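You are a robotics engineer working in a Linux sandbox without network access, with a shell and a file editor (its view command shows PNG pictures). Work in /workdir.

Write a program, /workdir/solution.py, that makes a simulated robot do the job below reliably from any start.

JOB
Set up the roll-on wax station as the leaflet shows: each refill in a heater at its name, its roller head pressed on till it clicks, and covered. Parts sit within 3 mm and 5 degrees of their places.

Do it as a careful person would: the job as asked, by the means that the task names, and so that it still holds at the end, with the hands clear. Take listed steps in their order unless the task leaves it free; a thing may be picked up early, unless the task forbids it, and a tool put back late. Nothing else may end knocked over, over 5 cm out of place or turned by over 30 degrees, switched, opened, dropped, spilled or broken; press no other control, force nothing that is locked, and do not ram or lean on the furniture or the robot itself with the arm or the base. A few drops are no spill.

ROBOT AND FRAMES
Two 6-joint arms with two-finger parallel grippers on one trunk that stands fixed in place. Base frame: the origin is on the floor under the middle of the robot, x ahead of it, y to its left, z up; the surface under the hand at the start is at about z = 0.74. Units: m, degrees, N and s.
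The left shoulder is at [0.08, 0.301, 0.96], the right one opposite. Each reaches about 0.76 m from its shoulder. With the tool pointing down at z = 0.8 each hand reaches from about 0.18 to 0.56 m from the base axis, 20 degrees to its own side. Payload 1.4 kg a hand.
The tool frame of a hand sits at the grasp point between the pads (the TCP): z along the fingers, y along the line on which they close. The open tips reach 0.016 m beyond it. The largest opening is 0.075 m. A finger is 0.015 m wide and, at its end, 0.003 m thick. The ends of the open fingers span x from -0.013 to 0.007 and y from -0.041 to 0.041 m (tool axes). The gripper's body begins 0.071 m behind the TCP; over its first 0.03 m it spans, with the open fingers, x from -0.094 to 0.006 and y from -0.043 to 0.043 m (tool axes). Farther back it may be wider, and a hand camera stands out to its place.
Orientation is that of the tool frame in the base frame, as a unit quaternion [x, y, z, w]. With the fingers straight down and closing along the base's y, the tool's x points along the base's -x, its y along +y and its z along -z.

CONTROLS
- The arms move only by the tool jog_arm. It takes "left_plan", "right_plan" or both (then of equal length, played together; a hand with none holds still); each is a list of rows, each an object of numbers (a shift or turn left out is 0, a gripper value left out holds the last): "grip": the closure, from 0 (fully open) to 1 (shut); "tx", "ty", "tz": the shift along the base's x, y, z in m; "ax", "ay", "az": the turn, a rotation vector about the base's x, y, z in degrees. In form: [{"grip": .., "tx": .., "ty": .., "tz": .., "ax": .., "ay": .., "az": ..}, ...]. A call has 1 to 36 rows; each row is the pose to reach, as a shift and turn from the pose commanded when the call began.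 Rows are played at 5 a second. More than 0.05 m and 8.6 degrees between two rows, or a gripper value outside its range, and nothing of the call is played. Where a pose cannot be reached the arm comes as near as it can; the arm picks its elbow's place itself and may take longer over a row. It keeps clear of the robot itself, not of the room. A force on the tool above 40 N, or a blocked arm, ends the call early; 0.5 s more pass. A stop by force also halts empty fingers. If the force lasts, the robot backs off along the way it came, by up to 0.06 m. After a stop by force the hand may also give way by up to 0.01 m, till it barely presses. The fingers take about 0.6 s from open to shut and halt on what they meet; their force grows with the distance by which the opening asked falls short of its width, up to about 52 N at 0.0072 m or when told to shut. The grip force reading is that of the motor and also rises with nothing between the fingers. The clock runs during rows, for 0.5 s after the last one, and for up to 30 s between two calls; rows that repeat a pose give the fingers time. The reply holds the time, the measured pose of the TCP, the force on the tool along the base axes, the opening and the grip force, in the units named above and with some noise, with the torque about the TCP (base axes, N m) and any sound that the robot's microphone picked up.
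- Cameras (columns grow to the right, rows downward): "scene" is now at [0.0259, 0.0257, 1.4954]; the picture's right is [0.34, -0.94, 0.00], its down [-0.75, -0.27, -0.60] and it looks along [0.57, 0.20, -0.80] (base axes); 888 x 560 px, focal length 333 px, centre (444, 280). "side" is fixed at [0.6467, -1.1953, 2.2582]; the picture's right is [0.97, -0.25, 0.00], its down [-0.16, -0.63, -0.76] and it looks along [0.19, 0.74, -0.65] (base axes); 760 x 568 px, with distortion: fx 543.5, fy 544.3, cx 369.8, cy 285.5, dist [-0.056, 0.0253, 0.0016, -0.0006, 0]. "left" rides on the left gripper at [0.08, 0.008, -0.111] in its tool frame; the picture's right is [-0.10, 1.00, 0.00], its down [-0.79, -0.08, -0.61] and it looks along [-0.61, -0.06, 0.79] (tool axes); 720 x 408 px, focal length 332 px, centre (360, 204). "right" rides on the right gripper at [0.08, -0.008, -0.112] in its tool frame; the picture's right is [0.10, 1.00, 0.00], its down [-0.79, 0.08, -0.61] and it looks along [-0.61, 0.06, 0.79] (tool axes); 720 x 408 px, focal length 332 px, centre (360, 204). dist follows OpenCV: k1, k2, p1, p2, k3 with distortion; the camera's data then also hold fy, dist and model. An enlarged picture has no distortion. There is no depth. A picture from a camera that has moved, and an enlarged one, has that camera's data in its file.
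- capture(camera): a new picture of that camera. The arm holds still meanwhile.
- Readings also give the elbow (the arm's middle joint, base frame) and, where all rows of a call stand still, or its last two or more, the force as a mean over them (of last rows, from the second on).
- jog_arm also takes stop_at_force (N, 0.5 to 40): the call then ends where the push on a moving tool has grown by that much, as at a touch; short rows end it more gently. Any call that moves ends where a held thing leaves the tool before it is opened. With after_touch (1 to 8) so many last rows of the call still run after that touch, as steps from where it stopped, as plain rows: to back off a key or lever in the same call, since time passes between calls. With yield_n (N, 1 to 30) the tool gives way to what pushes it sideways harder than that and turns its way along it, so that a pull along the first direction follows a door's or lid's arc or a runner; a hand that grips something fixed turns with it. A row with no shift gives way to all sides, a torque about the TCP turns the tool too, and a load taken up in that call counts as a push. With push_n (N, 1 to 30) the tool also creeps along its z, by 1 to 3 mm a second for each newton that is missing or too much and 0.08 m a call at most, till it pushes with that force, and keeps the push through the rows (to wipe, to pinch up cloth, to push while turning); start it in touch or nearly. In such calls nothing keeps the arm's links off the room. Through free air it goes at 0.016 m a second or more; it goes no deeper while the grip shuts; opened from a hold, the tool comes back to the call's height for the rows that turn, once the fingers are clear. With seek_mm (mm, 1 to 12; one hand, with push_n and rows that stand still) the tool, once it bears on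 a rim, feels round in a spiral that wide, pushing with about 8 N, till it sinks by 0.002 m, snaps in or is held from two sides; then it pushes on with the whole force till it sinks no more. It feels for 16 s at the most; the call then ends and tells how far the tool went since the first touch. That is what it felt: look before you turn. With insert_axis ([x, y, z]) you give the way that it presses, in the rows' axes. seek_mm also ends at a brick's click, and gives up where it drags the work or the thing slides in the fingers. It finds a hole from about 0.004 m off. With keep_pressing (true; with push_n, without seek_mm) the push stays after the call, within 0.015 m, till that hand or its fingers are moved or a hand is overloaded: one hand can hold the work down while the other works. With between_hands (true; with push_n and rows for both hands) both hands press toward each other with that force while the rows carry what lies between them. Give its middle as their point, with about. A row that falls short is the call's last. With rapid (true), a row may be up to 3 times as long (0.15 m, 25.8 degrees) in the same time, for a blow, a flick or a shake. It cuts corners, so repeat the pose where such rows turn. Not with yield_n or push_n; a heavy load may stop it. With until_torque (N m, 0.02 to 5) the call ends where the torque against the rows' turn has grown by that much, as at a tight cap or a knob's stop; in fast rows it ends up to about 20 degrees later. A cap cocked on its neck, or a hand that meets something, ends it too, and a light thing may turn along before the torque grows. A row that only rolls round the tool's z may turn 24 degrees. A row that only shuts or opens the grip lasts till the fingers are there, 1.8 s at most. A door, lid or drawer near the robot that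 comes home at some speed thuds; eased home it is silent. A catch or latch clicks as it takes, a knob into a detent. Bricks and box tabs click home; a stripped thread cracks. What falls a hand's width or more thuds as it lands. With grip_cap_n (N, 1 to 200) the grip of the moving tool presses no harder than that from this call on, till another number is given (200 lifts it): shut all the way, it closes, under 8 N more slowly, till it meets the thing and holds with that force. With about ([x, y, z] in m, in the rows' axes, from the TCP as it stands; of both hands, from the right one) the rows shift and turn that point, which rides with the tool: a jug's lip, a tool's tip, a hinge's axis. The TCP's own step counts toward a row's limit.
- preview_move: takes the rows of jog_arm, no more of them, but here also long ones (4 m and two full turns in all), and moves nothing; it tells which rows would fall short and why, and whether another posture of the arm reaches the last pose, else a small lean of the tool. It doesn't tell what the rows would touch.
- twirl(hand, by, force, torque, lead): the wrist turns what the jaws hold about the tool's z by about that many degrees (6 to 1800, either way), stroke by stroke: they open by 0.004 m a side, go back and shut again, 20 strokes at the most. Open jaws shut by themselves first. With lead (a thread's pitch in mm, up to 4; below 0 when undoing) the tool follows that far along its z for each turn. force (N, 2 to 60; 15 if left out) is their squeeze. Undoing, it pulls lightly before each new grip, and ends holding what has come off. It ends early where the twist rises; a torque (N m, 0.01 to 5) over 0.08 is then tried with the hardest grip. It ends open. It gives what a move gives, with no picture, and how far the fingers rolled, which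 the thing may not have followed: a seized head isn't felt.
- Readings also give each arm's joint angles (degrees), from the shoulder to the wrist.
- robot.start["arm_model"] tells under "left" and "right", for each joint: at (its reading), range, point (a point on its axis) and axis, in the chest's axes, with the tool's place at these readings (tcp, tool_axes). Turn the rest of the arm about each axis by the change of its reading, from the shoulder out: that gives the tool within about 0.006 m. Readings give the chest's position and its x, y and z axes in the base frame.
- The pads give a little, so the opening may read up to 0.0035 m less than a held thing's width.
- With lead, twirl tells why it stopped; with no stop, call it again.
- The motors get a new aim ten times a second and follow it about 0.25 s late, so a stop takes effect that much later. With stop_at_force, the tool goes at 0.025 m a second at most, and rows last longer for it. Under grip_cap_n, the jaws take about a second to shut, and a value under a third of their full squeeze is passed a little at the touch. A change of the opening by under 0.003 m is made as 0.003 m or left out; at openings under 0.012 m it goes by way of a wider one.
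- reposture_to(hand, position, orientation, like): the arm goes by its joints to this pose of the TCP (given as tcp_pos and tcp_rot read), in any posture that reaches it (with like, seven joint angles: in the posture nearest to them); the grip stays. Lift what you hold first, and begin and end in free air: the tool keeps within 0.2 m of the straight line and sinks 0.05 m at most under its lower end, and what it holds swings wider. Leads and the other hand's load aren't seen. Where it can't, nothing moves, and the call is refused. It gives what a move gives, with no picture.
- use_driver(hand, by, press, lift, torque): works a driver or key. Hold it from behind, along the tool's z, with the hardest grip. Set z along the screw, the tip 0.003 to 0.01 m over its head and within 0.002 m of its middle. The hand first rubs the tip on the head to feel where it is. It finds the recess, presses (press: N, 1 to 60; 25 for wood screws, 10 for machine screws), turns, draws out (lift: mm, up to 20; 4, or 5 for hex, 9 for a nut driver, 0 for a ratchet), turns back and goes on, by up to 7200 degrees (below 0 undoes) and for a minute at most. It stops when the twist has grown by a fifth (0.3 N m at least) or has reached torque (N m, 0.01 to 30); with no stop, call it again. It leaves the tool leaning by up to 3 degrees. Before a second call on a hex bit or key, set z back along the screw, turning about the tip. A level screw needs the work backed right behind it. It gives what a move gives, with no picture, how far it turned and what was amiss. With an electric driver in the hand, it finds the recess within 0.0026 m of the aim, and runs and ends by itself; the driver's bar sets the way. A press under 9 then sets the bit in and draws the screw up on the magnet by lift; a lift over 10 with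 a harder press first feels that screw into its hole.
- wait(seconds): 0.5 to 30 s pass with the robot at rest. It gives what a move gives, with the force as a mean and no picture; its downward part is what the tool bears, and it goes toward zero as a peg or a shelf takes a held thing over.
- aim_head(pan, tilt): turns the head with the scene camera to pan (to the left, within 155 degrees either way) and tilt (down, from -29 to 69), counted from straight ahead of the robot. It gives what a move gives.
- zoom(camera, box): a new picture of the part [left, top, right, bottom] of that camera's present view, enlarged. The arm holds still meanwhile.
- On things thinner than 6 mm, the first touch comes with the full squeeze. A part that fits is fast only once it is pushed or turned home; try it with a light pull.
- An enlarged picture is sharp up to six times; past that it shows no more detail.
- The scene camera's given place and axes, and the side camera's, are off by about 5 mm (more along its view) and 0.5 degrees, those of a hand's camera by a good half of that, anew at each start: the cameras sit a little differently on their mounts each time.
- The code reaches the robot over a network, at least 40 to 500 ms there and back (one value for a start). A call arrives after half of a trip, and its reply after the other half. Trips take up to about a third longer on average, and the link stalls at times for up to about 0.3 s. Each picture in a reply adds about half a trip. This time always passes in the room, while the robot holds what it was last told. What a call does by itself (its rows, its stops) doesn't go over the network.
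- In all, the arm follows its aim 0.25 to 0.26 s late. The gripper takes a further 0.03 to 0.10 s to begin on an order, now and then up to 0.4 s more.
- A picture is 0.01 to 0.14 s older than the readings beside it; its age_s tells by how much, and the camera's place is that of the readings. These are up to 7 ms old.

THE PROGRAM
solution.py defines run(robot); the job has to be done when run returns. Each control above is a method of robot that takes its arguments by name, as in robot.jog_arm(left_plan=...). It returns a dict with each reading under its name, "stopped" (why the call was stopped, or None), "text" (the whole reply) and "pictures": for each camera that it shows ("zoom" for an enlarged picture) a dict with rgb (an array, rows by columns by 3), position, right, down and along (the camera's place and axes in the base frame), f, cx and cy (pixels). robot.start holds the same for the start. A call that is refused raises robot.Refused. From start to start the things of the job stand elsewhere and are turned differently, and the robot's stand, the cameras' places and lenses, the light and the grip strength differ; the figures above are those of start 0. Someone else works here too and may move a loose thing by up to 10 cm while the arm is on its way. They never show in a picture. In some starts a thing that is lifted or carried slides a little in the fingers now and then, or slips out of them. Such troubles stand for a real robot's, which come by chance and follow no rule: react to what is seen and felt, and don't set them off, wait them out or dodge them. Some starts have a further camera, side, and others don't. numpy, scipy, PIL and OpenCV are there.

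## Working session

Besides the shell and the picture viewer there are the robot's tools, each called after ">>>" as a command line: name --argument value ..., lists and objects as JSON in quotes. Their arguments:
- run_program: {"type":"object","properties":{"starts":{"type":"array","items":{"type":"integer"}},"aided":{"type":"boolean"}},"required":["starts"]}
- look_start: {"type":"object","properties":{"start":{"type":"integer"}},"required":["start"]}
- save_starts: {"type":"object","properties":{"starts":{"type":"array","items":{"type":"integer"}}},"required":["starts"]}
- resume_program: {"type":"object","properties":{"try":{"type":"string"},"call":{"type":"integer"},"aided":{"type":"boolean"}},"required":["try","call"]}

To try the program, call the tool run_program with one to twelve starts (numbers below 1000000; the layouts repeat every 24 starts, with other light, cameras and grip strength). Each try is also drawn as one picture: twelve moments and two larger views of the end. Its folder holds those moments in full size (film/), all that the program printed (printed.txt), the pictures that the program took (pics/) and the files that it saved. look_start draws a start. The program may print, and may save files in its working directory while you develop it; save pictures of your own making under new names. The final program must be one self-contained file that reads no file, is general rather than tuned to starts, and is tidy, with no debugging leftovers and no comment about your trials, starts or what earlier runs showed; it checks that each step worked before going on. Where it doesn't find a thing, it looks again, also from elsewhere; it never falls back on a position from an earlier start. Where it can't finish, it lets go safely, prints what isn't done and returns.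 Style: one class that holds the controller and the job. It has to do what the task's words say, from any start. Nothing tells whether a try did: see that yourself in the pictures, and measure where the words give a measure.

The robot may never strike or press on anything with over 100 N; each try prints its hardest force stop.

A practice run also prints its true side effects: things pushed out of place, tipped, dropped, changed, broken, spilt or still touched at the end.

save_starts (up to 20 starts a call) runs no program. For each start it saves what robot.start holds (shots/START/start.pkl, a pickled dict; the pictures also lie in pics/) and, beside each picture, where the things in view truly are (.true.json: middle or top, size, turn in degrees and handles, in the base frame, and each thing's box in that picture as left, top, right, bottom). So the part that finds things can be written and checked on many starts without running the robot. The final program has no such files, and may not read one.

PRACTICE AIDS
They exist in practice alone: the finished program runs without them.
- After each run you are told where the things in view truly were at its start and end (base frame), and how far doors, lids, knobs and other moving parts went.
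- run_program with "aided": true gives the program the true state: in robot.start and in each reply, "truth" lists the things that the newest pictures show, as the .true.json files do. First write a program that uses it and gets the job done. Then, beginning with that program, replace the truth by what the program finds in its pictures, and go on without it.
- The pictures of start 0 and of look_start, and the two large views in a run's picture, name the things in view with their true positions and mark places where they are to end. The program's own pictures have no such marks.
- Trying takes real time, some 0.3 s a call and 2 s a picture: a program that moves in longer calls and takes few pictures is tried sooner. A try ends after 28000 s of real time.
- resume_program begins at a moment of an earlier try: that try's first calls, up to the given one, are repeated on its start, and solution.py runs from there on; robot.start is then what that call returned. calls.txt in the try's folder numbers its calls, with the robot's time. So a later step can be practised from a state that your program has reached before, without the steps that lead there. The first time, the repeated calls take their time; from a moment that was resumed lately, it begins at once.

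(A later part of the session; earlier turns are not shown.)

```bash
cd /workdir && sed -n 717,1250p solution.py
```

```text
class Setback(Exception):
    """A step went otherwise than planned, and has to be looked at anew."""


class WaxStation:
    """Controller and job."""

    def __init__(self, robot):
        self.robot = robot
        self.covariance = np.zeros((0, 0))
        self.things, self.spare, self.stacks, self.seats = [], [], ([], [], []), {}
        self.searching, self.clicked, self.cover_axis, self.cover_turns = True, False, UP, 0
        self.arms = [self.new_arm("left", 1), self.new_arm("right", -1)]

    def new_arm(self, name, side):
        start, base = self.robot.start, shift(0.06, 0.3 * side, 0.96)
        tool, data = self.read_tool(name, start), start["pictures"][name]
        joints = inverse(inv(base) @ tool)[0]
        rest = shift(0.24, 0.14 * side, 0.08) @ turn(2, radians(-27 * side)) @ turn(1, radians(-45)) @ DOWN
        arm = Record(key=object(), name=name, side=side, base=base, joints=joints, command=joints.copy(),
                     rest=inverse(rest)[0], error=ARM_ERROR.copy(), slots=self.new_slots(np.diag(ARM_DOUBT ** 2)),
                     opening=start[f"{name}_gripper_width"], load=None, mount=inv(tool) @ camera_pose(data), greys=[],
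                     lens=lens_of(data), adrift=False, angles=start[f"{name}_joint angles"])
        arm.camera = self.new_node(arm, arm.mount, spread(np.array([2, 2, 3]), 0.25))
        return arm

    # What is where

    def new_node(self, parent, local, doubt, **fields):
        """A frame that hangs on an arm, on another node or (None) on the table, with its place in the filter."""
        return Record(key=object(), parent=parent, local=local, slots=self.new_slots(doubt), **fields)

    def new_slots(self, doubt):
        first = len(self.covariance)
        self.covariance = np.pad(self.covariance, (0, len(doubt)))
        self.covariance[first:, first:] = doubt
        return np.arange(first, first + len(doubt))

    def other(self, arm):
        return self.arms[arm is self.arms[0]]

    @staticmethod
    def shoulder(arm, error):
        return arm.base @ twist(error[..., -6:]) @ pose(place=error[..., DRIFT])

    def true_tool(self, arm, joints, lag=0, error=None):
        error = arm.error if error is None else error
        return self.shoulder(arm, error) @ forward(joints + deviation(joints, lag, error))

    def where(self, node):
        if node is None:
            return np.eye(4)
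        if node in self.arms:
            return self.true_tool(node, node.joints, node.command - node.joints)
        return self.where(node.parent) @ node.local

    def sensitivity(self, node):
        """How the node's pose, in its own axes, changes with the filter's state."""
        slopes = np.zeros((6, len(self.covariance)))
        if node in self.arms:
            nudged = self.true_tool(node, node.joints, node.command - node.joints,
                                    node.error + 1e-5 * np.eye(len(node.error)))
            slopes[:, node.slots] = untwist(inv(self.where(node)) @ nudged).T / 1e-5
        elif node is not None:
            slopes = adjoint(inv(node.local)) @ self.sensitivity(node.parent)
            slopes[:, node.slots] += np.eye(6)
        return slopes

    def relative(self, node, reference):
        """The node's pose seen from the reference, and its sensitivity."""
        view = inv(self.where(reference)) @ self.where(node)
        return view, self.sensitivity(node) - adjoint(inv(view)) @ self.sensitivity(reference)

    def absorb(self, node, reference, view, doubt, noise):
        """Takes in that the node, give or take the noise, has this pose and doubt seen from the reference."""
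        expected, slopes = self.relative(node, reference)
        shared = self.covariance @ slopes.T
        weight = inv(slopes @ shared + noise)
        wanted = view @ twist(-noise @ weight @ untwist(inv(expected) @ view))
        gain = shared @ inv(slopes @ shared + 1e-14 * np.eye(6))
        for _ in range(2):
            change = gain @ untwist(inv(self.where(node)) @ self.where(reference) @ wanted)
            for arm in self.arms:
                arm.error += change[arm.slots]
            for each in self.things + [arm.camera for arm in self.arms]:
                each.local = each.local @ twist(change[each.slots])
        self.covariance -= shared @ (weight - weight @ doubt @ weight) @ shared.T
        self.covariance = (self.covariance + self.covariance.T) / 2

    def assume(self, node, reference, view, noise):
        """Takes in a measured or known pose of the node."""
        expected, slopes = self.relative(node, reference)
        prior = slopes @ self.covariance @ slopes.T + 1e-14 * np.eye(6)
        doubt = inv(inv(prior) + inv(noise))
        self.absorb(node, reference, expected @ twist(doubt @ inv(noise) @ untwist(inv(expected) @ view)), doubt,
                    1e-14 * np.eye(6))

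    def put(self, thing, parent, local):
        """Forgets what was known of the thing's place, and gives it a new one."""
        thing.parent, thing.local = parent, local
        self.covariance[thing.slots] = self.covariance[:, thing.slots] = 0

    def wobble(self, thing, reference, length, angle, pivot=None):
        """The covariance of a thing that may be off by these mm and degrees along the reference's axes."""
        pivot = thing.shape.middle if pivot is None else pivot
        axes = adjoint(pose((inv(self.where(thing)) @ self.where(reference))[:3, :3], pivot))
        return axes @ spread(np.array(length), np.array(angle)) @ axes.T

    def widened(self, slots, doubt):
        """A doubt on some slots as a covariance of the whole state."""
        whole = np.zeros_like(self.covariance)
        whole[np.ix_(slots, slots)] = doubt
        return whole

    def loosen(self, thing, doubt):
        self.covariance += self.widened(thing.slots, doubt)

    def tipping(self, part):
        """How far the stack of a seated part may lean in its pocket while it is touched."""
        while part.kind != "sleeve":
            part = part.parent
        return self.widened(part.slots, self.wobble(part, part, (0.4, 0.4, 0.1), (1.2, 1.2, 0.6), 0.012 * UP))

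    def straighten(self):
        """Takes the stacks to stand as they do when nothing touches them."""
        for part in sum(self.stacks, []):
            self.put(part, part.parent, part.home)
            self.loosen(part, self.wobble(part, part, (0.4, 0.4, 0.2), (0.3, 0.3, 0.7)))

    # Seeing

    def photograph(self, arm, thing=None):
        """A picture from the hand's camera, enlarged around the thing if one is given."""
        if thing is None:
            data = self.robot.capture(camera=arm.name)["pictures"][arm.name]
        else:
            middle = apply(inv(self.where(arm.camera)) @ self.where(thing), thing.shape.middle[None])[0]
            half = arm.lens.size / 2 * np.clip((norm(thing.shape.half) + 0.03) / middle[2] * 2, 0.2, 1)
            centre = np.clip(project(arm.lens, middle), half, arm.lens.size - half)
            frame = np.r_[centre - half, centre + half].round().astype(int).tolist()
            data = self.robot.zoom(camera=arm.name, box=frame)["pictures"]["zoom"]
        self.take_reading(arm, camera_pose(data) @ inv(arm.mount))
        picture = make_picture(data)
        if len(arm.greys) < 3 and thing is None:
            lit = picture.tone[picture.tone[..., 0] > 4.6][::97]
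            arm.greys.append(lit[norm(lit[:, 1:] - np.median(lit[:, 1:], 0), axis=1) < 0.1])
        picture.arm, picture.neutral = arm, np.median(np.vstack(arm.greys), 0)
        picture.seen, picture.thorough = [], False
        return picture

    def sight_test(self, arm, thing, view):
        """A test of which points around a thing with this view are hidden neither by other things nor by the arms."""
        back, second = inv(self.where(arm.camera)), self.other(arm)
        blockers = [(finger_model(round(each.opening, 3)).screens, back @ self.where(each)) for each in self.arms]
        middle = apply(view, thing.shape.middle[None])[0]
        for other in self.things:
            if other is not thing and other.kind != "board" and not other.lost:
                place = back @ self.where(other)
                theirs = apply(place, other.shape.middle[None])[0]
                sight = np.clip(theirs @ middle / (middle @ middle), 0, 1) * middle
                if norm(theirs - sight) < norm(thing.shape.half) + norm(other.shape.half):
                    blockers.append((other.shape.hulls, place))
        centres, radii = self.balls(second, second.joints, second.opening)
        centres, radii = apply(back, centres[radii > 0]), radii[radii > 0]
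        return lambda points: unblocked(points, blockers) & past_balls(points, centres, radii)

    def fit(self, picture, thing, slack=0, leeway=None):
        """Matches the thing where it is expected, give or take the slack."""
        view, slopes = self.relative(thing, picture.arm.camera)
        if apply(view, thing.shape.corners)[:, 2].min() < 0.02:
            return None
        share = thing.shape.roughness * MM / thing.shape.half[:2].mean()
        sight = view[:3, 3] @ view[:3, :3] + thing.shape.middle
        noise = self.wobble(thing, thing, thing.shape.roughness, np.degrees(1.1 * share))
        noise[:3, :3] += np.outer(sight, sight) * share ** 2
        if thing.parent is picture.arm and not np.any(slack):
            noise += self.wobble(thing, thing.parent, 0.1, (0.1, 4, 0.1))
        doubt = slopes @ (self.covariance + slack) @ slopes.T + noise
        fit = match(picture, thing.shape, view, doubt if leeway is None else leeway, view, doubt,
                    self.sight_test(picture.arm, thing, view))
        if fit:
            fit.noise, fit.slack = noise, slack
        return fit

    def accept(self, picture, thing, fit):
        self.covariance += fit.slack
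        self.absorb(thing, picture.arm.camera, fit.view, fit.doubt, fit.noise)
        picture.seen.append(thing)
        thing.lost = False

    def slack(self, thing, arm):
        """How far a thing may have been nudged or may have slid in the fingers, and the arms may be off."""
        camera = self.widened(arm.slots[REMAINDER], np.diag(2 * ARM_DOUBT[REMAINDER]) ** 2)
        if thing.parent is arm:
            return self.widened(thing.slots, self.wobble(thing, arm, (7, 0.5, 7), (1, 12, 1)))
        if thing.parent in self.arms:
            return (self.widened(thing.slots, self.wobble(thing, thing.parent, (2, 0.5, 2), (1, 8, 1)))
                    + self.widened(thing.parent.slots[DRIFT], np.eye(3) * 0.006 ** 2))
        if thing.parent:
            return camera + self.tipping(thing) + self.widened(thing.slots, self.wobble(thing, thing, 0.5, 0.7))
        nudge = ((4, 4, 0.5), (0.1, 0.1, 2)) if thing.kind in FITTINGS else (4, (4, 4, 6))
        return camera + self.widened(thing.slots, self.wobble(thing, None, *nudge))

    def track(self, picture):
        """Updates all known things from the picture, and marks those that are not where they were."""
        low = self.where(picture.arm.camera)[2, 3] < TABLE + 0.12
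        for thing in sorted(self.things, key=lambda each: (each.parent is not picture.arm, -norm(each.shape.half))):
            large = thing.kind in FITTINGS
            fit = thing.kind != "leaflet" and not (large and low) and self.fit(picture, thing)
            if not fit or (fit.shown < 0.25 and (fit.support < 0.88 or fit.surprise > 3 or not thing.parent)):
                continue
            in_view = fit.shown > (0.25 if thing.parent in self.arms else 0.3 + 0.1 * large)
            if in_view and (fit.support < 0.88 or fit.surprise > 4):
                wider = self.fit(picture, thing, self.slack(thing, picture.arm))
                least = 0.82 if large or thing.parent is picture.arm else 0.72
                if wider and wider.support > max(least, fit.support + (0.06 if fit.surprise < 4.5 else -0.02)):
                    fit = wider
                elif thing.parent is picture.arm and fit.support < 0.72 and thing.shape.half[2] > 0.03:
                    fit = self.regain(picture, thing, max(0.74, fit.support + 0.15)) or fit
            if fit.support > 0.72 and fit.surprise < 5:
                self.accept(picture, thing, fit)
            elif fit.shown > 0.5 and fit.support < 0.5:
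                thing.lost = True
        return picture

    def regain(self, picture, part, support):
        """Matches a long part that has slid far in the fingers, over all the ways in which they could hold it."""
        before, slides, fits = part.local, np.arange(-60, 61, 12) * MM, []
        x, z, angle = np.reshape(np.meshgrid(slides, slides, radians(np.arange(-60, 61, 20))), (3, -1))
        places = PADS @ turn(1, angle) @ shift(x, 0, z) @ inv(PADS) @ before
        beyond = abs((inv(places) @ PADS)[:, :3, 3] - part.shape.middle) - part.shape.half
        for place in places[beyond.max(1) < 0.008]:
            part.local = place
            fit = self.fit(picture, part, self.slack(part, picture.arm))
            if fit and fit.support > support and fit.shown > 0.4 and fit.surprise < 5:
                fits.append((place, fit))
        part.local, fit = max(fits, key=lambda each: each[1].merit, default=(before, None))
        return fit

    def identify(self, picture, thing, places, colour):
        """The best match for the thing among these places and their lookalikes. The thing is put there."""
        shape, before, camera, fits = thing.shape, thing.local, self.where(picture.arm.camera), []
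        loose = ((40, 40, 0.3), (0.05, 0.05, 30)) if thing.kind in FITTINGS else ((30, 30, 6), (9, 9, 20))

        def attempt(place):
            self.put(thing, None, place)
            fit = self.fit(picture, thing, self.widened(thing.slots, self.wobble(thing, None, *loose)),
                           self.wobble(thing, None, min(55 * norm(shape.half) + 1, 8), 3))
            if fit and fit.surprise < 5:
                covered, fit.start = silhouette(picture, shape, fit.view) > 0, place
                if colour[covered].sum() > 0.15 * covered.sum() * fit.shown:
                    fits.append(fit)

        for place in places:
            attempt(place)
        best = max(fits, key=lambda fit: fit.merit * (1 - 0.5 * leaning(shape, camera @ fit.view) ** 2), default=None)
        if best and shape.lookalikes:
            del fits[:]
            for lookalike in shape.lookalikes:
                attempt(camera @ best.view @ lookalike)
            axis = self.cover_axis if thing.kind == "cover" else 0.3 * UP
            best = max(fits + [best], key=lambda fit: fit.support + 0.1 * fit.start[:3, 2] @ axis)
        self.put(thing, None, best.start if best else before)
        return best

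    def open_ground(self, picture, kind):
        """Marks the pixels where a thing of this kind may show: in the work area, and not behind something known."""
        camera = self.where(picture.arm.camera)
        pixels = np.moveaxis(np.mgrid[:picture.size[1]:4, :picture.size[0]:4][::-1], 0, -1)
        rays = np.dstack([pixels - picture.centre, np.full(pixels.shape[:2], picture.focal)]) / picture.focal
        sights = rays @ camera[:3, :3].T
        ground = camera[:3, 3] + sights * (camera[2, 3] - TABLE - 0.03) / np.maximum(-sights[..., 2:], 0.01)
        steep = unit(sights)[..., 2] < -0.45
        free = steep & (abs(ground[..., :2] - [0.5, 0]) < [0.3, 0.7]).all(-1) | (kind in FITTINGS)
        fingers = [(finger_model(round(picture.arm.opening, 3)).screens, inv(picture.arm.camera.local))]
        free &= unblocked(rays.reshape(-1, 3) * 0.3, fingers).reshape(free.shape)
        picture.open = cv2.resize(free.astype("u1"), tuple(picture.size), interpolation=cv2.INTER_NEAREST) > 0
        for thing in self.things:
            beneath = thing.kind == "board" or (thing.kind == "dock" and KINDS[kind][2] and kind != "board")
            if not beneath and not thing.lost:
                picture.open &= silhouette(picture, thing.shape, inv(camera) @ self.where(thing)) == 0

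    def missing(self, kind):
        return KINDS[kind][1] - sum(thing.kind == kind for thing in self.things)

    def new_thing(self, kind):
        thing = self.spare.pop() if self.spare else self.new_node(None, np.eye(4), spread(1, 1))
        thing.kind, thing.shape, thing.lost, thing.penalty = kind, SHAPES[KINDS[kind][0]], False, np.zeros((2, 1))
        return thing

    def discover(self, picture, kinds):
        """Searches the picture for things of these kinds that are not yet known."""
        for kind in filter(self.missing, kinds):
            colour, tried = colour_map(picture, KINDS[kind][2]), np.zeros(picture.size[::-1], "u1")
            for _ in range(8):
                thing = self.new_thing(kind)
                self.open_ground(picture, kind)
                if kind in FITTINGS:
                    found = more = self.spot_fitting(picture, thing, colour, tried)
                else:
                    found, more = self.spot_part(picture, thing, colour, tried)
                if not found:
                    self.spare.append(thing)
                if not more or not self.missing(kind):
                    break

    def spot_fitting(self, picture, thing, colour, tried):
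        camera = self.where(picture.arm.camera)
        for other in self.find(thing.kind):
            tried |= silhouette(picture, other.shape, inv(camera) @ self.where(other)) * (other is not thing)
        colour, bounds = colour * picture.open * (tried == 0), FITTINGS[thing.kind]
        if thing.lost:
            (x, y), yaw = thing.local[:2, 3], np.degrees(untwist(thing.local)[5])
            bounds = Record(x=(x - 0.13, x + 0.13), y=(y - 0.13, y + 0.13), yaw=(yaw - 45, yaw + 45))
        places = scan(picture, camera, thing.shape, colour, bounds)
        return self.adopt(picture, thing, self.identify(picture, thing, places, colour))

    def spot_part(self, picture, thing, colour, tried):
        """Tries the likeliest patch of colour, then an enlarged picture of it. Tells: found, and worth going on."""
        arm, camera = picture.arm, self.where(picture.arm.camera)
        size = picture.focal * norm(thing.shape.half) / (camera[2, 3] - TABLE) * 0.8
        scale = max(1, size / 10)
        edges = norm(np.gradient(picture.tone[..., 0]), axis=0) > 0.03
        layers = [colour * picture.open, colour, edges & picture.open, picture.open & (tried == 0)]
        layers = cv2.resize(np.dstack(layers).astype("f4"), None, fx=1 / scale, fy=1 / scale,
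                            interpolation=cv2.INTER_AREA)
        patch, _, busy, _ = cv2.split(cv2.GaussianBlur(layers, (0, 0), 0.4 * size / scale,
                                                       borderType=cv2.BORDER_CONSTANT))
        around = cv2.GaussianBlur(layers[..., 1], (0, 0), 1.2 * size / scale)
        mass = layers[..., 3] * (patch - 0.4 * around) * np.minimum(busy / 0.15, 1)
        if mass.max() < 0.12:
            return False, False
        seed = (np.array(np.unravel_index(mass.argmax(), mass.shape)[::-1]) + 0.5) * scale
        cv2.circle(tried, seed.astype(int).tolist(), int(0.9 * size), 1, -1)
        colour = colour * picture.open
        fit = self.identify(picture, thing, self.places_under(picture, thing, colour, seed), colour)
        if not fit or fit.support < 0.7 or fit.shown < 0.55:
            return False, True
        shot = self.photograph(arm, thing)
        shot.thorough = picture.thorough
        return self.adopt(shot, thing, self.recognise(shot, thing, camera @ fit.view)), True

    def recognise(self, picture, thing, place):
        """The best match for a part that lies about at this place, in whatever way."""
        self.open_ground(picture, thing.kind)
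        colour = colour_map(picture, KINDS[thing.kind][2]) * picture.open
        seed = project(picture, apply(inv(self.where(picture.arm.camera)) @ place, thing.shape.middle[None]))[0]
        return self.identify(picture, thing, [place] + self.places_under(picture, thing, colour, seed), colour)

    def reconsider(self, picture, part):
        """Makes sure that a loose part does not fit the picture clearly better when it is taken to lie otherwise."""
        fit, rival = self.fit(picture, part), self.new_thing(part.kind)
        part.lost = True
        better = fit and self.recognise(picture, rival, part.local)
        if (better and better.support > fit.support + 0.05 and better.merit > fit.merit and fit.support < 0.86
                and self.adopt(picture, rival, better)):
            self.forget(part)
            raise Setback(f"the {part.kind} lies otherwise than it seemed")
        part.lost = False
        self.spare.append(rival)

    def places_under(self, picture, thing, colour, seed):
        """Where a part under the seed pixel may lie: on the table, or on the dock if that is behind it."""
        camera, floors = self.where(picture.arm.camera), [TABLE + 0.004]
        for dock in self.find("dock"):
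            covered = silhouette(picture, dock.shape, inv(camera) @ dock.local)
            if covered[tuple(seed.clip(0, picture.size - 1).astype(int)[::-1])]:
                floors.append(TABLE + 2 * dock.shape.half[2])
        ways = np.concatenate([thing.shape.lying] + [LEANING] * picture.thorough)
        return [place for floor in floors for place in sweep(picture, camera, thing.shape, colour, seed, floor, ways)]

    def adopt(self, picture, thing, fit):
        """Takes a match for a thing if it is good enough and leaves the room of the others to them."""
        if not fit:
            return False
        middle = apply(self.where(picture.arm.camera) @ fit.view, thing.shape.middle[None])[None]
        riders = sum(self.stacks, []) if thing.kind == "dock" else []
        others = [(self.where(other) @ frame, half) for other in self.things for frame, half in other.shape.boxes
                  if (other.kind == "board") == (thing.kind == "board") and not other.lost and other not in riders]
        least = look_up(PROOF, thing.kind)
        if (fit.support < least.support - 0.07 * thing.lost or fit.shown < least.shown - 0.4 * thing.lost
                or fit.contrast < least.contrast or fit.merit < least.merit or (gaps_to(others, middle) < 0.005).any()):
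            return False
        if thing not in self.things:
            self.things.append(thing)
        if thing.kind == "cover":
            self.cover_axis = UP
        self.accept(picture, thing, fit)
        return True

    def forget(self, thing):
        self.things.remove(thing)
        self.spare.append(thing)
        if thing.kind == "cover":
            self.cover_axis = thing.local[:3, 2]

    def find(self, kind):
        return [thing for thing in self.things if thing.kind == kind]

    def look(self, arm, kinds, thorough=False):
        """Follows the known things in a new picture, drops those that have gone, and looks for these kinds.

        A thorough look also finds parts that lean on something.
        """
        picture = self.track(self.photograph(arm))
        picture.thorough = thorough
        for thing in list(self.things):
            if thing.lost and thing.parent is None and thing.kind != "dock":
                self.forget(thing)
        self.discover(picture, kinds)

    def calibrate_mount(self, arm):
        """Finds where the camera sits on the hand, from the fingertips in its first picture."""
        fingers = self.new_node(arm, np.eye(4), spread(0.6, 0.05), shape=finger_model(round(arm.opening, 3)))
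        view, slopes = self.relative(fingers, arm.camera)
        doubt = slopes @ self.covariance @ slopes.T + spread(0.1, 0.01)
        data = self.robot.start["pictures"][arm.name]
        fit = match(make_picture(data), fingers.shape, view, doubt, view, doubt, lambda points: True)
        if fit and fit.support > 0.8:
            self.absorb(fingers, arm.camera, fit.view, fit.doubt, spread(0.1, 0.01))

    def lookout(self, point):
        """The arm to look at a point with: the one on its side, unless what that holds is in the way."""
        arm = self.arms[int(point[1] < 0)]
        return self.other(arm) if arm.load else arm

    def dock_views(self, arm, point):
        """Pictures of the place where the dock is looked for, each from somewhere else."""
        earlier = []
        self.park(self.other(arm))
        for step in ((-3, 0), (0, 0), (3, 0), (0, -8), (0, 8), (-3, 0), (0, -16), (0, 16), (0, 0)):
            if self.aim(arm, np.r_[point[:2] + np.array(step) / 100, TABLE], 0.45, earlier):
                yield self.photograph(arm)
        raise Setback("the dock is not to be seen")

    def meet_dock(self, arm):
        """Looks for the dock afresh. Both arms' first sight of it sets their readings right."""
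        known = self.find("dock")
        for picture in self.dock_views(arm, known[0].local[:2, 3] if known else np.array([0.5, 0])):
            others, self.things = self.things, []
            self.discover(picture, ["dock"])
            found, self.things = self.things, others + self.things
            if found:
                if known:
                    self.assume(found[0], known[0], np.eye(4), spread(0.05, 0.02))
                    self.forget(found[0])
                return self.track(picture)

    def follow_dock(self, dock):
        """Finds a dock that has been moved, with all that stands in it."""
        before, riders = dock.local, sum(self.stacks, [])
        for picture in self.dock_views(self.lookout(before[:2, 3]), before[:2, 3]):
            for thing in riders + [dock]:
                thing.lost = True
            self.open_ground(picture, "dock")
            for thing in riders:
                thing.lost = False
            if self.spot_fitting(picture, dock, colour_map(picture, None), np.zeros(picture.size[::-1], "u1")):
                return self.track(picture)
            self.put(dock, None, before)
            self.loosen(dock, self.wobble(dock, None, 3, (0.1, 0.1, 1)))

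    def survey(self):
        """Looks over the table until everything is found."""
        for arm in self.arms:
            self.calibrate_mount(arm)
            self.park(arm)
        for arm in self.arms:
            self.discover(self.meet_dock(arm), FITTINGS)
            earlier = []
            if self.missing("leaflet") and self.aim(arm, (0.76, self.find("dock")[0].local[1, 3], 0.82), 0.62, earlier):
                self.look(arm, FITTINGS)
            for point, reach in (((0.5, 0.3 * arm.side, TABLE), 0.42), ((0.42, 0.3 * arm.side, TABLE), 0.36)):
                if self.aim(arm, point, reach, earlier):
                    self.look(arm, KINDS)
            self.park(arm)
        self.search([kind for kind in KINDS if kind != "leaflet"])

    def search(self, kinds, near=None):
        """Looks from ever new places until these things are found, first around a point if one is given."""
        points = [(0.4, 0.2), (0.58, 0.3), (0.4, 0.42), (0.55, 0.12), (0.4, -0.2), (0.55, -0.35), (0.38, -0.42),
                  (0.38, 0), (0.62, -0.1), (0.6, 0.48), (0.45, -0.55)]
        if near is None:
            family = [self.where(thing)[:2, 3] for thing in self.things if thing.parent is None
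                      and any(self.missing(kind) and kind.split()[-1] in thing.kind for kind in kinds)]
            near = np.mean(family or [(0.5, 0)], 0)
        earlier, self.searching = [], True
        for point in [near[:2]] * 3 + sorted(points, key=lambda point: norm(point - near[:2])) * 2:
            if not any(map(self.missing, kinds)):
                break
            arm = self.arms[int(point[1] < -0.02)]
            self.park(self.other(arm))
            if any(self.aim(arm, (*point, TABLE + 0.03), reach, earlier, 20) for reach in (0.34, 0.42)):
                self.look(arm, KINDS, thorough=len(earlier) > 1)
        self.searching = False

    # Moving

    def call(self, control, **arguments):
        """Uses a control and takes in its readings."""
        try:
            reply = getattr(self.robot, control)(**arguments)
        except self.robot.Refused as refusal:
            raise Setback(f"the robot refused: {refusal}") from refusal
        self.clicked |= any(sound in str(reply.get("heard")) for sound in ("snap", "click"))
        for arm in self.arms:
            if f"{arm.name}_tcp_pos" in reply:
                self.take_reading(arm, self.read_tool(arm.name, reply))
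                arm.opening, arm.angles = reply[f"{arm.name}_gripper_width"], reply[f"{arm.name}_joint angles"]
        return reply

    @staticmethod
    def read_tool(hand, reply):
        return pose(Rotation.from_quat(reply[f"{hand}_tcp_rot"]).as_matrix(), reply[f"{hand}_tcp_pos"])

    def take_reading(self, arm, tool):
        joints = inverse(inv(arm.base) @ tool)[0]
        kept = np.exp(-abs(joints - arm.joints).max() / FADING)
        slots = arm.slots[REMAINDER]
        arm.error[REMAINDER] *= kept
        self.covariance[slots] *= kept[:, None]
        self.covariance[:, slots] *= kept
        self.covariance[slots, slots] += (1 - kept ** 2) * ARM_DOUBT[REMAINDER] ** 2
        arm.joints = joints

    def solve(self, arm, tool):
        """The readings at which the true tool has that pose, and their distance from the limits."""
        joints, margin = inverse(inv(self.shoulder(arm, arm.error)) @ tool)
        joints = joints - deviation(joints, 0, arm.error)
        return joints, np.minimum(margin, np.minimum(joints - LOWEST, HIGHEST - joints).min(-1))

    def play(self, arm, commands, opening=None, **options):
        """Plays joint commands as rows, with more rows where the steps would be too long; then sets the opening."""
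        path = np.vstack([arm.command, commands])
```

```bash
cd /workdir && sed -n 1250,1640p solution.py
```

```text
        path = np.vstack([arm.command, commands])
        while True:
            steps = offset(forward(path[1:]), forward(path[:-1]))
            long = np.flatnonzero((norm(steps[:, :3], axis=1) > 0.048) | (norm(steps[:, 3:], axis=1) > radians(8.3)))
            if not len(long):
                break
            path = np.insert(path, long + 1, (path[long] + path[long + 1]) / 2, 0)
        for first in range(1, len(path), 35):
            batch = path[first:first + 35]
            rows = [dict(zip(("tx", "ty", "tz", "ax", "ay", "az"), np.r_[row[:3], np.degrees(row[3:])].tolist()))
                    for row in offset(forward(batch), forward(arm.command))]
            if opening is not None and first + 35 >= len(path):
                rows.append(dict(rows[-1], grip=float(np.clip(1 - opening / OPENING, 0, 1))))
            reply = self.call("jog_arm", **{f"{arm.name}_plan": rows}, **options)
            arm.command = batch[-1]
            for each in self.arms if reply["stopped"] else ():
                each.command = each.joints.copy()
            arm.adrift |= bool(reply["stopped"]) or "out of reach" in reply["text"]
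            if arm.load and ("left the tool" in (reply["stopped"] or "") or arm.opening < arm.held_width - 0.006):
                part = self.unload(arm)
                part.lost = True
                raise Setback(f"the {part.kind} has slipped from the fingers")
            if reply["stopped"]:
                raise Setback(f"the {arm.name} arm was {reply['stopped']}")
        return reply

    def anchor(self, arm):
        """Sends an arm that was stopped to where it is, so that its commanded pose is known again."""
        if arm.adrift:
            self.play(self.other(arm), [self.other(arm).joints])
            joints, tool = arm.joints, arm.base @ forward(arm.joints)
            reply = self.call("reposture_to", hand=arm.name, position=tool[:3, 3].tolist(), like=list(arm.angles),
                              orientation=Rotation.from_matrix(tool[:3, :3]).as_quat().tolist())
            arm.adrift = bool(reply["stopped"])
            arm.command = (arm.joints if arm.adrift else joints).copy()

    def unload(self, arm):
        """Takes what the hand held to stay where it is."""
        part, arm.load = arm.load, None
        self.detach(part)
        return part

    def detach(self, part):
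        self.put(part, None, self.where(part))
        self.loosen(part, self.wobble(part, None, 3, 3))

    def follow(self, arm, path, start=None, **options):
        """Leads the joints along a path, each with the head start that its friction takes."""
        lead, commands = np.clip((arm.command - arm.joints) / FRICTION, -1, 1), []
        last = arm.joints if start is None else start
        for joints in path:
            lead = np.clip(lead + (joints - last) / radians(0.1), -1, 1)
            commands.append(joints + lead * FRICTION)
            last = joints
        return self.play(arm, commands, **options)

    def balls(self, arm, joints, opening):
        """Centres and radii of balls that cover the arm and its hand."""
        links = frames(joints + deviation(joints, 0, arm.error))
        base, hand = self.shoulder(arm, arm.error), hand_balls(round(opening, 3))
        centres, radii = arm_balls(links)
        return apply(base, np.concatenate([apply(links[-1], hand[:, :3]), centres], -2)), np.r_[hand[:, 3], radii]

    def floors(self):
        """The table and the boards, as boxes: (pose of the middle, half the size)."""
        return [TABLE_TOP] + [(board.local @ frame, half) for board in self.find("board")
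                              for frame, half in board.shape.boxes]

    def obstacles(self, without=()):
        """Everything else to keep clear of, as boxes."""
        boxes = ROOM + [UNSEEN_PARTS] * self.searching + [UNSEEN_LEAFLET] * self.missing("leaflet")
        for thing in self.things:
            if thing not in without and thing.parent not in self.arms and thing.kind != "board":
                place = self.where(thing)
                boxes = boxes + [(place @ frame, half) for frame, half in thing.shape.boxes]
        return boxes

    def clearance(self, arm, joints, opening, boxes, planned=False):
        """For each of these postures, now or as planned for later, the gaps to the floors, the arms and each box."""
        centres, radii = self.balls(arm, joints, opening)
        floors = self.floors()
        gaps = gaps_to(floors + boxes, centres, radii)
        if arm.load and not planned:
            skins = apply(self.true_tool(arm, joints) @ arm.load.local, arm.load.shape.skin)
            gaps = np.minimum(gaps, gaps_to(floors + boxes, skins))
        camera = centres[:, len(hand_balls(0)) - 1, None]
        own = (norm(camera - centres[:, -12:-3], axis=-1) - radii[-12:-3]).min(1) - 0.02
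        other = self.other(arm)
        theirs, their_radii = self.balls(other, other.rest if planned else other.joints, other.opening)
        near = norm(centres[:, radii > 0.012, None] - theirs[their_radii > 0.012], axis=-1)
        near = (near - their_radii[their_radii > 0.012]).min((1, 2)) - 0.08
        return np.c_[gaps[:, :len(floors)].min(1), own, near, gaps[:, len(floors):]]

    def route(self, arm, goal):
        """A free path of the joints to the goal, raised at its ends where need be, or None."""
        boxes, ends = self.obstacles(), np.array([arm.joints, goal])
        gaps = self.clearance(arm, ends, arm.opening, boxes)
        lifted = ends
        for height in (0.02, 0.04, 0.06):
            joints, margin = inverse(shift(0, 0, height) @ forward(ends))
            lifted = np.where(margin[:, None] > 0, joints, lifted)
        raised = [ends, lifted] + [lifted + radians([0, -back, fold, 0, 0, 0])
                                   for back, fold in ((7, 0), (16, 0), (28, 5), (42, 20))]
        best, least = None, 0.02
        for first, second in sorted(np.ndindex(6, 6), key=sum):
            corners = np.array([ends[0], raised[min(first, 1)][0], raised[first][0], raised[second][1],
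                                raised[min(second, 1)][1], goal]).clip(LOWEST + 0.01, HIGHEST - 0.01)
            path = np.concatenate([np.linspace(a, b, 12) for a, b in zip(corners, corners[1:])])
            steps = offset(forward(path[1:]), forward(path[:-1]))
            way = np.r_[0, np.cumsum(np.maximum(norm(steps[:, :3], axis=1), norm(steps[:, 3:], axis=1) * 0.3))]
            share = np.linspace(0, 1, int(way[-1] / 0.03) + 3)[1:]
            share = way[-1] * share - min(way[-1], 0.3) * 0.11 * np.sin(2 * np.pi * share)
            path = np.transpose([np.interp(share, way, column) for column in path.T])
            needed = np.minimum(gaps[0] + 0.1 * share[:, None], gaps[1] + 0.1 * (way[-1] - share[:, None]))
            found = self.clearance(arm, path, arm.opening, boxes)
            short = (np.minimum(needed, 0.03) - 0.005 - found).max()
            if short <= 0:
                return path
            if short < least and (found > np.minimum(gaps.min(0), 0.006) - 2 * MM).all():
                best, least = path, short
        return best

    def travel(self, arm, goal, **options):
        path = self.route(arm, goal)
        if path is None:
            raise Setback(f"the {arm.name} arm finds no free way")
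        self.follow(arm, path, **options)

    def park(self, arm):
        if abs(arm.joints - arm.rest).max() > radians(6):
            self.travel(arm, arm.rest)

    def aim(self, arm, point, reach, earlier, slant=0):
        """Takes the hand's camera to a free place above the point, away from the earlier ones, and adds it to them."""
        around, steep, spin = np.reshape(np.meshgrid(radians(np.arange(0, 360, 20)), radians([12, 24, 36, 48, 58]),
                                                     radians(np.arange(0, 360, 20))), (3, -1))
        cameras = (pose(place=point) @ turn(2, around) @ turn(1, steep) @ shift(0, 0, reach) @ DOWN @ turn(2, spin)
                   @ turn(0, radians(-18)))
        joints, margin = self.solve(arm, cameras @ inv(arm.camera.local))
        cost = abs(steep - radians(slant)) + 0.25 * abs(joints - arm.joints).max(1) + 0.2 * abs(joints[:, 4:]).sum(1)
        for place in earlier:
            cost += 1.5 * np.exp(-(norm(cameras[:, :3, 3] - place, axis=1) / (0.45 * reach)) ** 2)
        usable = np.flatnonzero(margin > radians(4))
        if len(usable):
            usable = usable[self.clearance(arm, joints[usable], arm.opening, self.obstacles()).min(1) > 0.035]
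        for choice in usable[np.argsort(cost[usable])][:8]:
            path = self.route(arm, joints[choice])
            if path is not None:
                self.follow(arm, path, opening=None if arm.load else 0.004)
                earlier.append(self.where(arm.camera)[:3, 3])
                return True
        return False

    def glide(self, arm, tools, step=0.012, **options):
        """Moves the true tool in straight lines through these poses."""
        path, last = [], self.true_tool(arm, arm.joints)
        for tool in tools:
            motion = offset(tool, last)
            count = int(max(norm(motion[:3]), norm(motion[3:]) * 0.2) / step) + 1
            path.append(between(last, tool, np.arange(1, count + 1) / count))
            last = tool
        joints, margin = self.solve(arm, np.concatenate(path))
        if margin.min() < radians(-4):
            raise Setback(f"the {arm.name} arm does not reach")
        return self.follow(arm, joints, **options)

    def lift(self, arm, height):
        """Raises the tool straight up as far as the arm reaches, and the rest of that height from the shoulder."""
        tools = shift(0, 0, np.linspace(0, height, 9)[1:]) @ self.where(arm)
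        reached = np.cumprod(self.solve(arm, tools)[1] > 0.01).sum()
        if reached:
            self.glide(arm, [tools[reached - 1]])
        if reached < 6:
            self.follow(arm, arm.joints - np.outer(np.arange(1, 9 - reached) * height / 4, np.eye(6)[1]))

    def lift_clear(self, arm):
        """Raises what the hand holds until it is free of all that it stood in."""
        heights = np.arange(0.05, 0.14, 0.02)
        skins = apply(shift(0, 0, heights) @ self.where(arm.load), arm.load.shape.skin)
        self.lift(arm, heights[np.argmax(gaps_to(self.obstacles(), skins).min(1).clip(None, 0.008))])

    def settle(self, arm, tool, tolerance, point=(0, 0, 0), tries=4):
        """Works off what friction has left of the way, till the point of the tool is within the tolerance."""
        for _ in range(tries):
            miss = apply(tool, np.array([point])) - apply(self.where(arm), np.array([point]))
            if (abs(miss) < np.array(tolerance) * MM).all():
                break
            wanted, margin = self.solve(arm, tool)
            error, lag = wanted - arm.joints, arm.command - arm.joints
            if margin < radians(-4) or norm(miss) > 0.025:
                raise Setback(f"the {arm.name} arm does not reach")
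            push = np.where(error * lag > 0, np.maximum(abs(lag), FRICTION), FRICTION)
            self.play(arm, [np.where(abs(error) > radians(0.12), wanted + np.sign(error) * push, arm.command)])

    def grip(self, arm, opening, squeeze=200):
        return self.play(arm, [arm.command], opening=opening, grip_cap_n=squeeze)

    # Planning

    def strain(self, arm, tools, opening, boxes, lenient=False):
        """How awkward each of these tool poses is for want of reach or room; infinite where it cannot be taken."""
        joints, margin = self.solve(arm, tools)
        least_margin, least_gap = (radians(-4), -4 * MM) if lenient else (radians(1.5), 0)
        cost = np.full(len(tools), np.inf)
        lowest = (apply(tools, hand_balls(0)[:, :3])[..., 2] - hand_balls(0)[:, 3]).min(1)
        possible = np.flatnonzero((margin > least_margin) & (lowest > TABLE - 2 * MM))
        for first in range(0, len(possible), 200):
            some = possible[first:first + 200]
            gaps = self.clearance(arm, joints[some], opening, boxes, planned=True)
            gap, reach = gaps[:, 1:].min(1), np.degrees(margin[some])
            value = 0.1 * joints[some, 4] ** 2
            for left, wanted, weight in ((reach, 15, 1), (reach, 5, 4), (gap, 0.02, 1), (gap, 0.006, 4)):
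                value += weight * np.maximum(1 - left / wanted, 0) ** 2
            cost[some] = np.where((gap > least_gap) & (gaps[:, 0] > -2 * MM), value, np.inf)
        return cost

    def rate(self, arm, holds, places, boxes, lift, spare=0.014):
        """The cost of each hold on a part at each of these places, with the fingers opened by the spare."""
        tools = places[:, None] @ holds.tools
        cost = np.full(tools.shape[:2], np.inf)
        usable = (tools[..., 2, 2] < 0.3) & (abs(tools[..., 2, 1]) < 0.4)
        usable[usable] = self.solve(arm, (shift(0, 0, lift) @ tools)[usable])[1] > radians(2)
        for width in np.unique(holds.widths):
            some = usable & (holds.widths == width)
            cost[some] = self.strain(arm, tools[some], min(width + spare, OPENING), boxes)
        return cost + 0.4 * np.arccos(-tools[..., 2, 2].clip(-1, 1)) ** 2 + 2 * abs(tools[..., 2, 1])

    def table_grasps(self, part, places, holds=grasps):
        """For both arms, the cost of each grasp of the part at each of these places on the table."""
        tips = apply(places, holds(part.kind).tools[:, :3] @ np.r_[FINGERTIP, 1])
        depths = apply(places, part.shape.corners)[..., 2].max(1, keepdims=True) - tips[..., 2]
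        lifts, boxes = np.maximum(depths + 0.015, 0.05), self.obstacles([part])
        return np.array([self.rate(arm, holds(part.kind), places, boxes, lifts) for arm in self.arms])

    def free_spots(self, part):
        """Level places amid the boards and the dock, well away from the table's edge, to set the part down."""
        others = [thing for thing in self.things if thing is not part and thing.parent is None]
        grid = np.stack(np.meshgrid(np.arange(0.3, 0.6, 0.01), np.arange(-0.5, 0.5, 0.01), [TABLE]), -1).reshape(-1, 3)
        ground = np.vstack([apply(thing.local, thing.shape.corners) for thing in others
                            if thing.kind in ("board", "dock")])
        outline, radius = hull(ground[:, :2]), norm(part.shape.half[:2])
        inland = -(grid[:, :2] @ outline[:, :2].T + outline[:, 2]).max(1)
        level = inland > 0.01
        for board in self.find("board"):
            beyond = (abs(apply(inv(board.local), grid)) - board.shape.half)[:, :2].max(1)
            level &= (abs(beyond) > radius + 0.006) & ((beyond > 0) | (grid[:, 0] < board.local[0, 3] - 0.005))
            grid[beyond < 0, 2] += 2 * board.shape.half[2]
        boxes = [(thing.local @ frame, half) for thing in others if thing.kind != "board"
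                 for frame, half in thing.shape.boxes]
        room = gaps_to(boxes, grid[:, None] + 0.01 * UP).min(1)
        merit = np.minimum(room, 0.11) + np.minimum(inland, 1.5 * part.shape.half[2]) - 0.1 * abs(grid[:, 1])
        merit[~level | (room < radius + 0.02)] = -1
        spots = []
        while len(spots) < 7 and merit.max(initial=-1) > -1:
            spots.append(grid[merit.argmax()])
            merit[norm(grid - spots[-1], axis=1) < 0.08] = -1
        return spots

    def stagings(self, part):
        """Poses in which the part can be let go on the table, the index of the pose in which each ends, and its cost.

        Poses on an odd side, or just as the part lies now, cost more.
        """
        shape, leans = part.shape, [np.eye(4)]
        if shape.half[2] < shape.half[0]:
            leans += [turn(axis, radians(lean)) for axis in range(1 + bool(part.parent)) for lean in (-28, -14, 14, 28)]
        usual = [(0, roll) for roll in look_up(GRIPS, part.kind).rolls]
        sides = [(turn(axis, radians(angle)), AWKWARD * ((axis, angle) not in usual))
                 for axis, angle in sorted({*usual, *ANY_SIDE[2:]})]
        if not part.parent:
            sides.append((pose(part.local[:3, :3]), AWKWARD - 1))
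        ways = [(turn(2, yaw) @ lean, -count, 0) for yaw in radians(np.arange(0, 180, 30))
                for count, lean in enumerate(leans)]
        ways += [(turn(2, yaw) @ side, 0, cost) for yaw in radians(np.arange(0, 360, 45)) for side, cost in sides]
        turns, ends, costs = zip(*ways)
        places = resting(shape, self.free_spots(part), np.array(turns))
        return places, np.arange(len(places)) + np.resize(ends, len(places)), np.resize(costs, (len(places), 1))

    def loose_grasps(self, part, holds):
        """For both arms, the cost of each of these holds on a part where it lies."""
        sunk = -gaps_to(self.floors(), apply(part.local, part.shape.corners)[None]).min()
        return self.table_grasps(part, shift(0, 0, [max(sunk, 0)]) @ part.local, holds)[:, 0]

    def first_grasps(self, part):
        """For both arms, the cost of each grasp of the part where it is now."""
        if part.parent is None:
            return self.loose_grasps(part, grasps) + part.penalty
        apart = grasp_distances(part.kind, inv(part.local))
        return np.array([np.where((apart == apart.min()) & (arm is part.parent), 0, np.inf) for arm in self.arms])

    def last_grasps(self, seat, more_boxes=()):
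        """For both arms, the cost of each grasp with which a part is led in by the best corner and let go."""
        how, home, holds = seat.how, self.where(seat.parent) @ seat.local, grasps(seat.kind)
        ways = home @ np.array([entry(seat.parent.kind, corner).poses[::7] for corner in CORNERS])
        loose = [part for part in self.find(seat.kind) if not part.parent]
        around, every = (self.obstacles(loose + touched) + list(more_boxes) for touched in ([seat.parent], []))
        costs = []
        for arm in self.arms:
            leading = self.rate(arm, holds, ways.reshape(-1, 4, 4), around, 0, 0).reshape(*ways.shape[:2], -1)
            ending = self.rate(arm, holds, home @ shift(0, 0, [how.drop * MM]), every, (how.depth - how.drop + 25) * MM)
            costs.append((leading.max(1).min(0) + ending[0]) / 2)
        tilt = np.arccos(-holds.tools[:, 2, 2].clip(-1, 1))
        costs += 1.2 * tilt ** 2 + 10 * np.maximum(tilt - 1.35, 0) + 2.5 * np.maximum(holds.tools[:, 2, 0], 0) ** 3
        return costs + 0.2 * (holds.widths > holds.widths.min())

    def plan(self, parts, seat):
        """The best next step that brings one of the parts to the seat: straight there, or by way of the table."""
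        holds, goal = grasps(seat.kind), self.where(seat.parent) @ seat.local
        finish = self.last_grasps(seat) + seat.penalty
        starts = [self.first_grasps(part) for part in parts]
        if np.min(starts) > AWKWARD:
            step = min(map(self.fetching, parts), key=lambda each: each.cost)
            if step.cost + 2 < np.min(starts):
                return step
        direct = finish[:, None] + sum(2 * arm.misses for arm in self.arms if arm.load)
        steps = [self.cheapest(part, start, direct, goal[None], True) for part, start in zip(parts, starts)]
        detour = 1.5 + 0.7 * seat.detours
        for part, start in zip(parts, starts):
            if min(step.cost for step in steps) < 1.5 + detour + 2 * (len(steps) > len(parts)):
                break
            places, ends, oddness = self.stagings(part)
            if len(places):
                tables, onward = self.table_grasps(part, places), finish
                for _ in range(3):
                    rest = (tables + np.minimum(onward, onward[:, holds.twins])[:, None]).min((0, 2))[ends]
                    rest = rest.clip(None, 40 if part.parent else np.inf)
                    putting = tables + oddness + rest[:, None] + detour
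                    onward = np.minimum(finish, putting.min(1))
                steps.append(self.cheapest(part, start, putting, places, False))
        step = min(steps, key=lambda each: each.cost)
        if not np.isfinite(step.cost):
            seat.delay += 0.5
            for part in parts:
                part.lost = not part.parent
            raise Setback(f"no grasp brings the {seat.kind} to its place")
        return step

    def fetching(self, part):
        """A step that pinches a part askew where it cannot be grasped, and lays it down where it can."""
        holds = pinches(part.kind)
        starts = self.loose_grasps(part, pinches) + 6 * holds.skews ** 2
        hand, way = np.unravel_index(starts.argmin(), starts.shape)
        turned = turn(2, radians(np.arange(0, 360, 30))) @ pose(part.local[:3, :3])
        places = resting(part.shape, self.free_spots(part), turned)
        if np.isinf(starts.min()) or not len(places):
            return Record(cost=np.inf)
        hold = Record(tools=holds.tools[[way]], widths=holds.widths[[way]])
        ends = self.rate(self.arms[hand], hold, places, self.obstacles([part]), 0.05)[:, 0]
        ends += self.table_grasps(part, places).min((0, 2))
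        return Record(part=part, arm=self.arms[hand], cost=max(starts.min(), ends.min()), grasp=holds.tools[way],
                      width=holds.widths[way], skew=holds.skews[way], flip=np.eye(4), place=places[ends.argmin()],
                      final=False)

    def cheapest(self, part, starts, ends, places, final):
        holds = grasps(part.kind)
        total = starts[:, None] + np.array([ends, ends[..., holds.twins]])
        twin, hand, place, grasp = np.unravel_index(total.argmin(), total.shape)
        return Record(part=part, arm=self.arms[hand], cost=total.min(), grasp=holds.tools[grasp],
                      width=holds.widths[grasp], skew=0, flip=turn(2, np.pi * twin), place=places[place], final=final)

    # Handling

    def go_above(self, arm, tools, **options):
        """Travels to the first of these poses that can be reached with room to spare, however open the fingers are."""
        self.park(self.other(arm))
        if arm.adrift:
            self.park(arm)
            with suppress(Setback):
                self.anchor(arm)
        joints, margin = self.solve(arm, np.array(tools))
        openings = [arm.opening] if arm.load else np.linspace(0, max(arm.opening, options["opening"]), 4)
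        gaps = np.min([self.clearance(arm, joints, opening, self.obstacles()) for opening in openings], (0, 2))
        usable = np.flatnonzero((margin > radians(1)) & (gaps > 0))
        for choice in sorted(usable, key=lambda each: (gaps[each] < 0.008, gaps[each] < 0.02)):
            path = self.route(arm, joints[choice])
            if path is not None:
                return self.follow(arm, path, **options)
        raise Setback(f"the {arm.name} arm finds no free way")

    def watch(self, arm, *things):
        """Looks from where the hand is, and makes sure that it has its hold and that none of these things has gone."""
        hold = arm.load and inv(PADS) @ arm.load.local
        picture = self.track(self.photograph(arm))
        if arm.load and norm(untwist(hold @ inv(arm.load.local) @ PADS) / np.repeat([0.012, radians(25)], 3)) > 1:
            arm.misses += 2
            raise Setback(f"the {arm.load.kind} has slid in the fingers")
        for thing in things:
            if thing.lost:
                raise Setback(f"the {thing.kind} is not where it was")
        return picture
```

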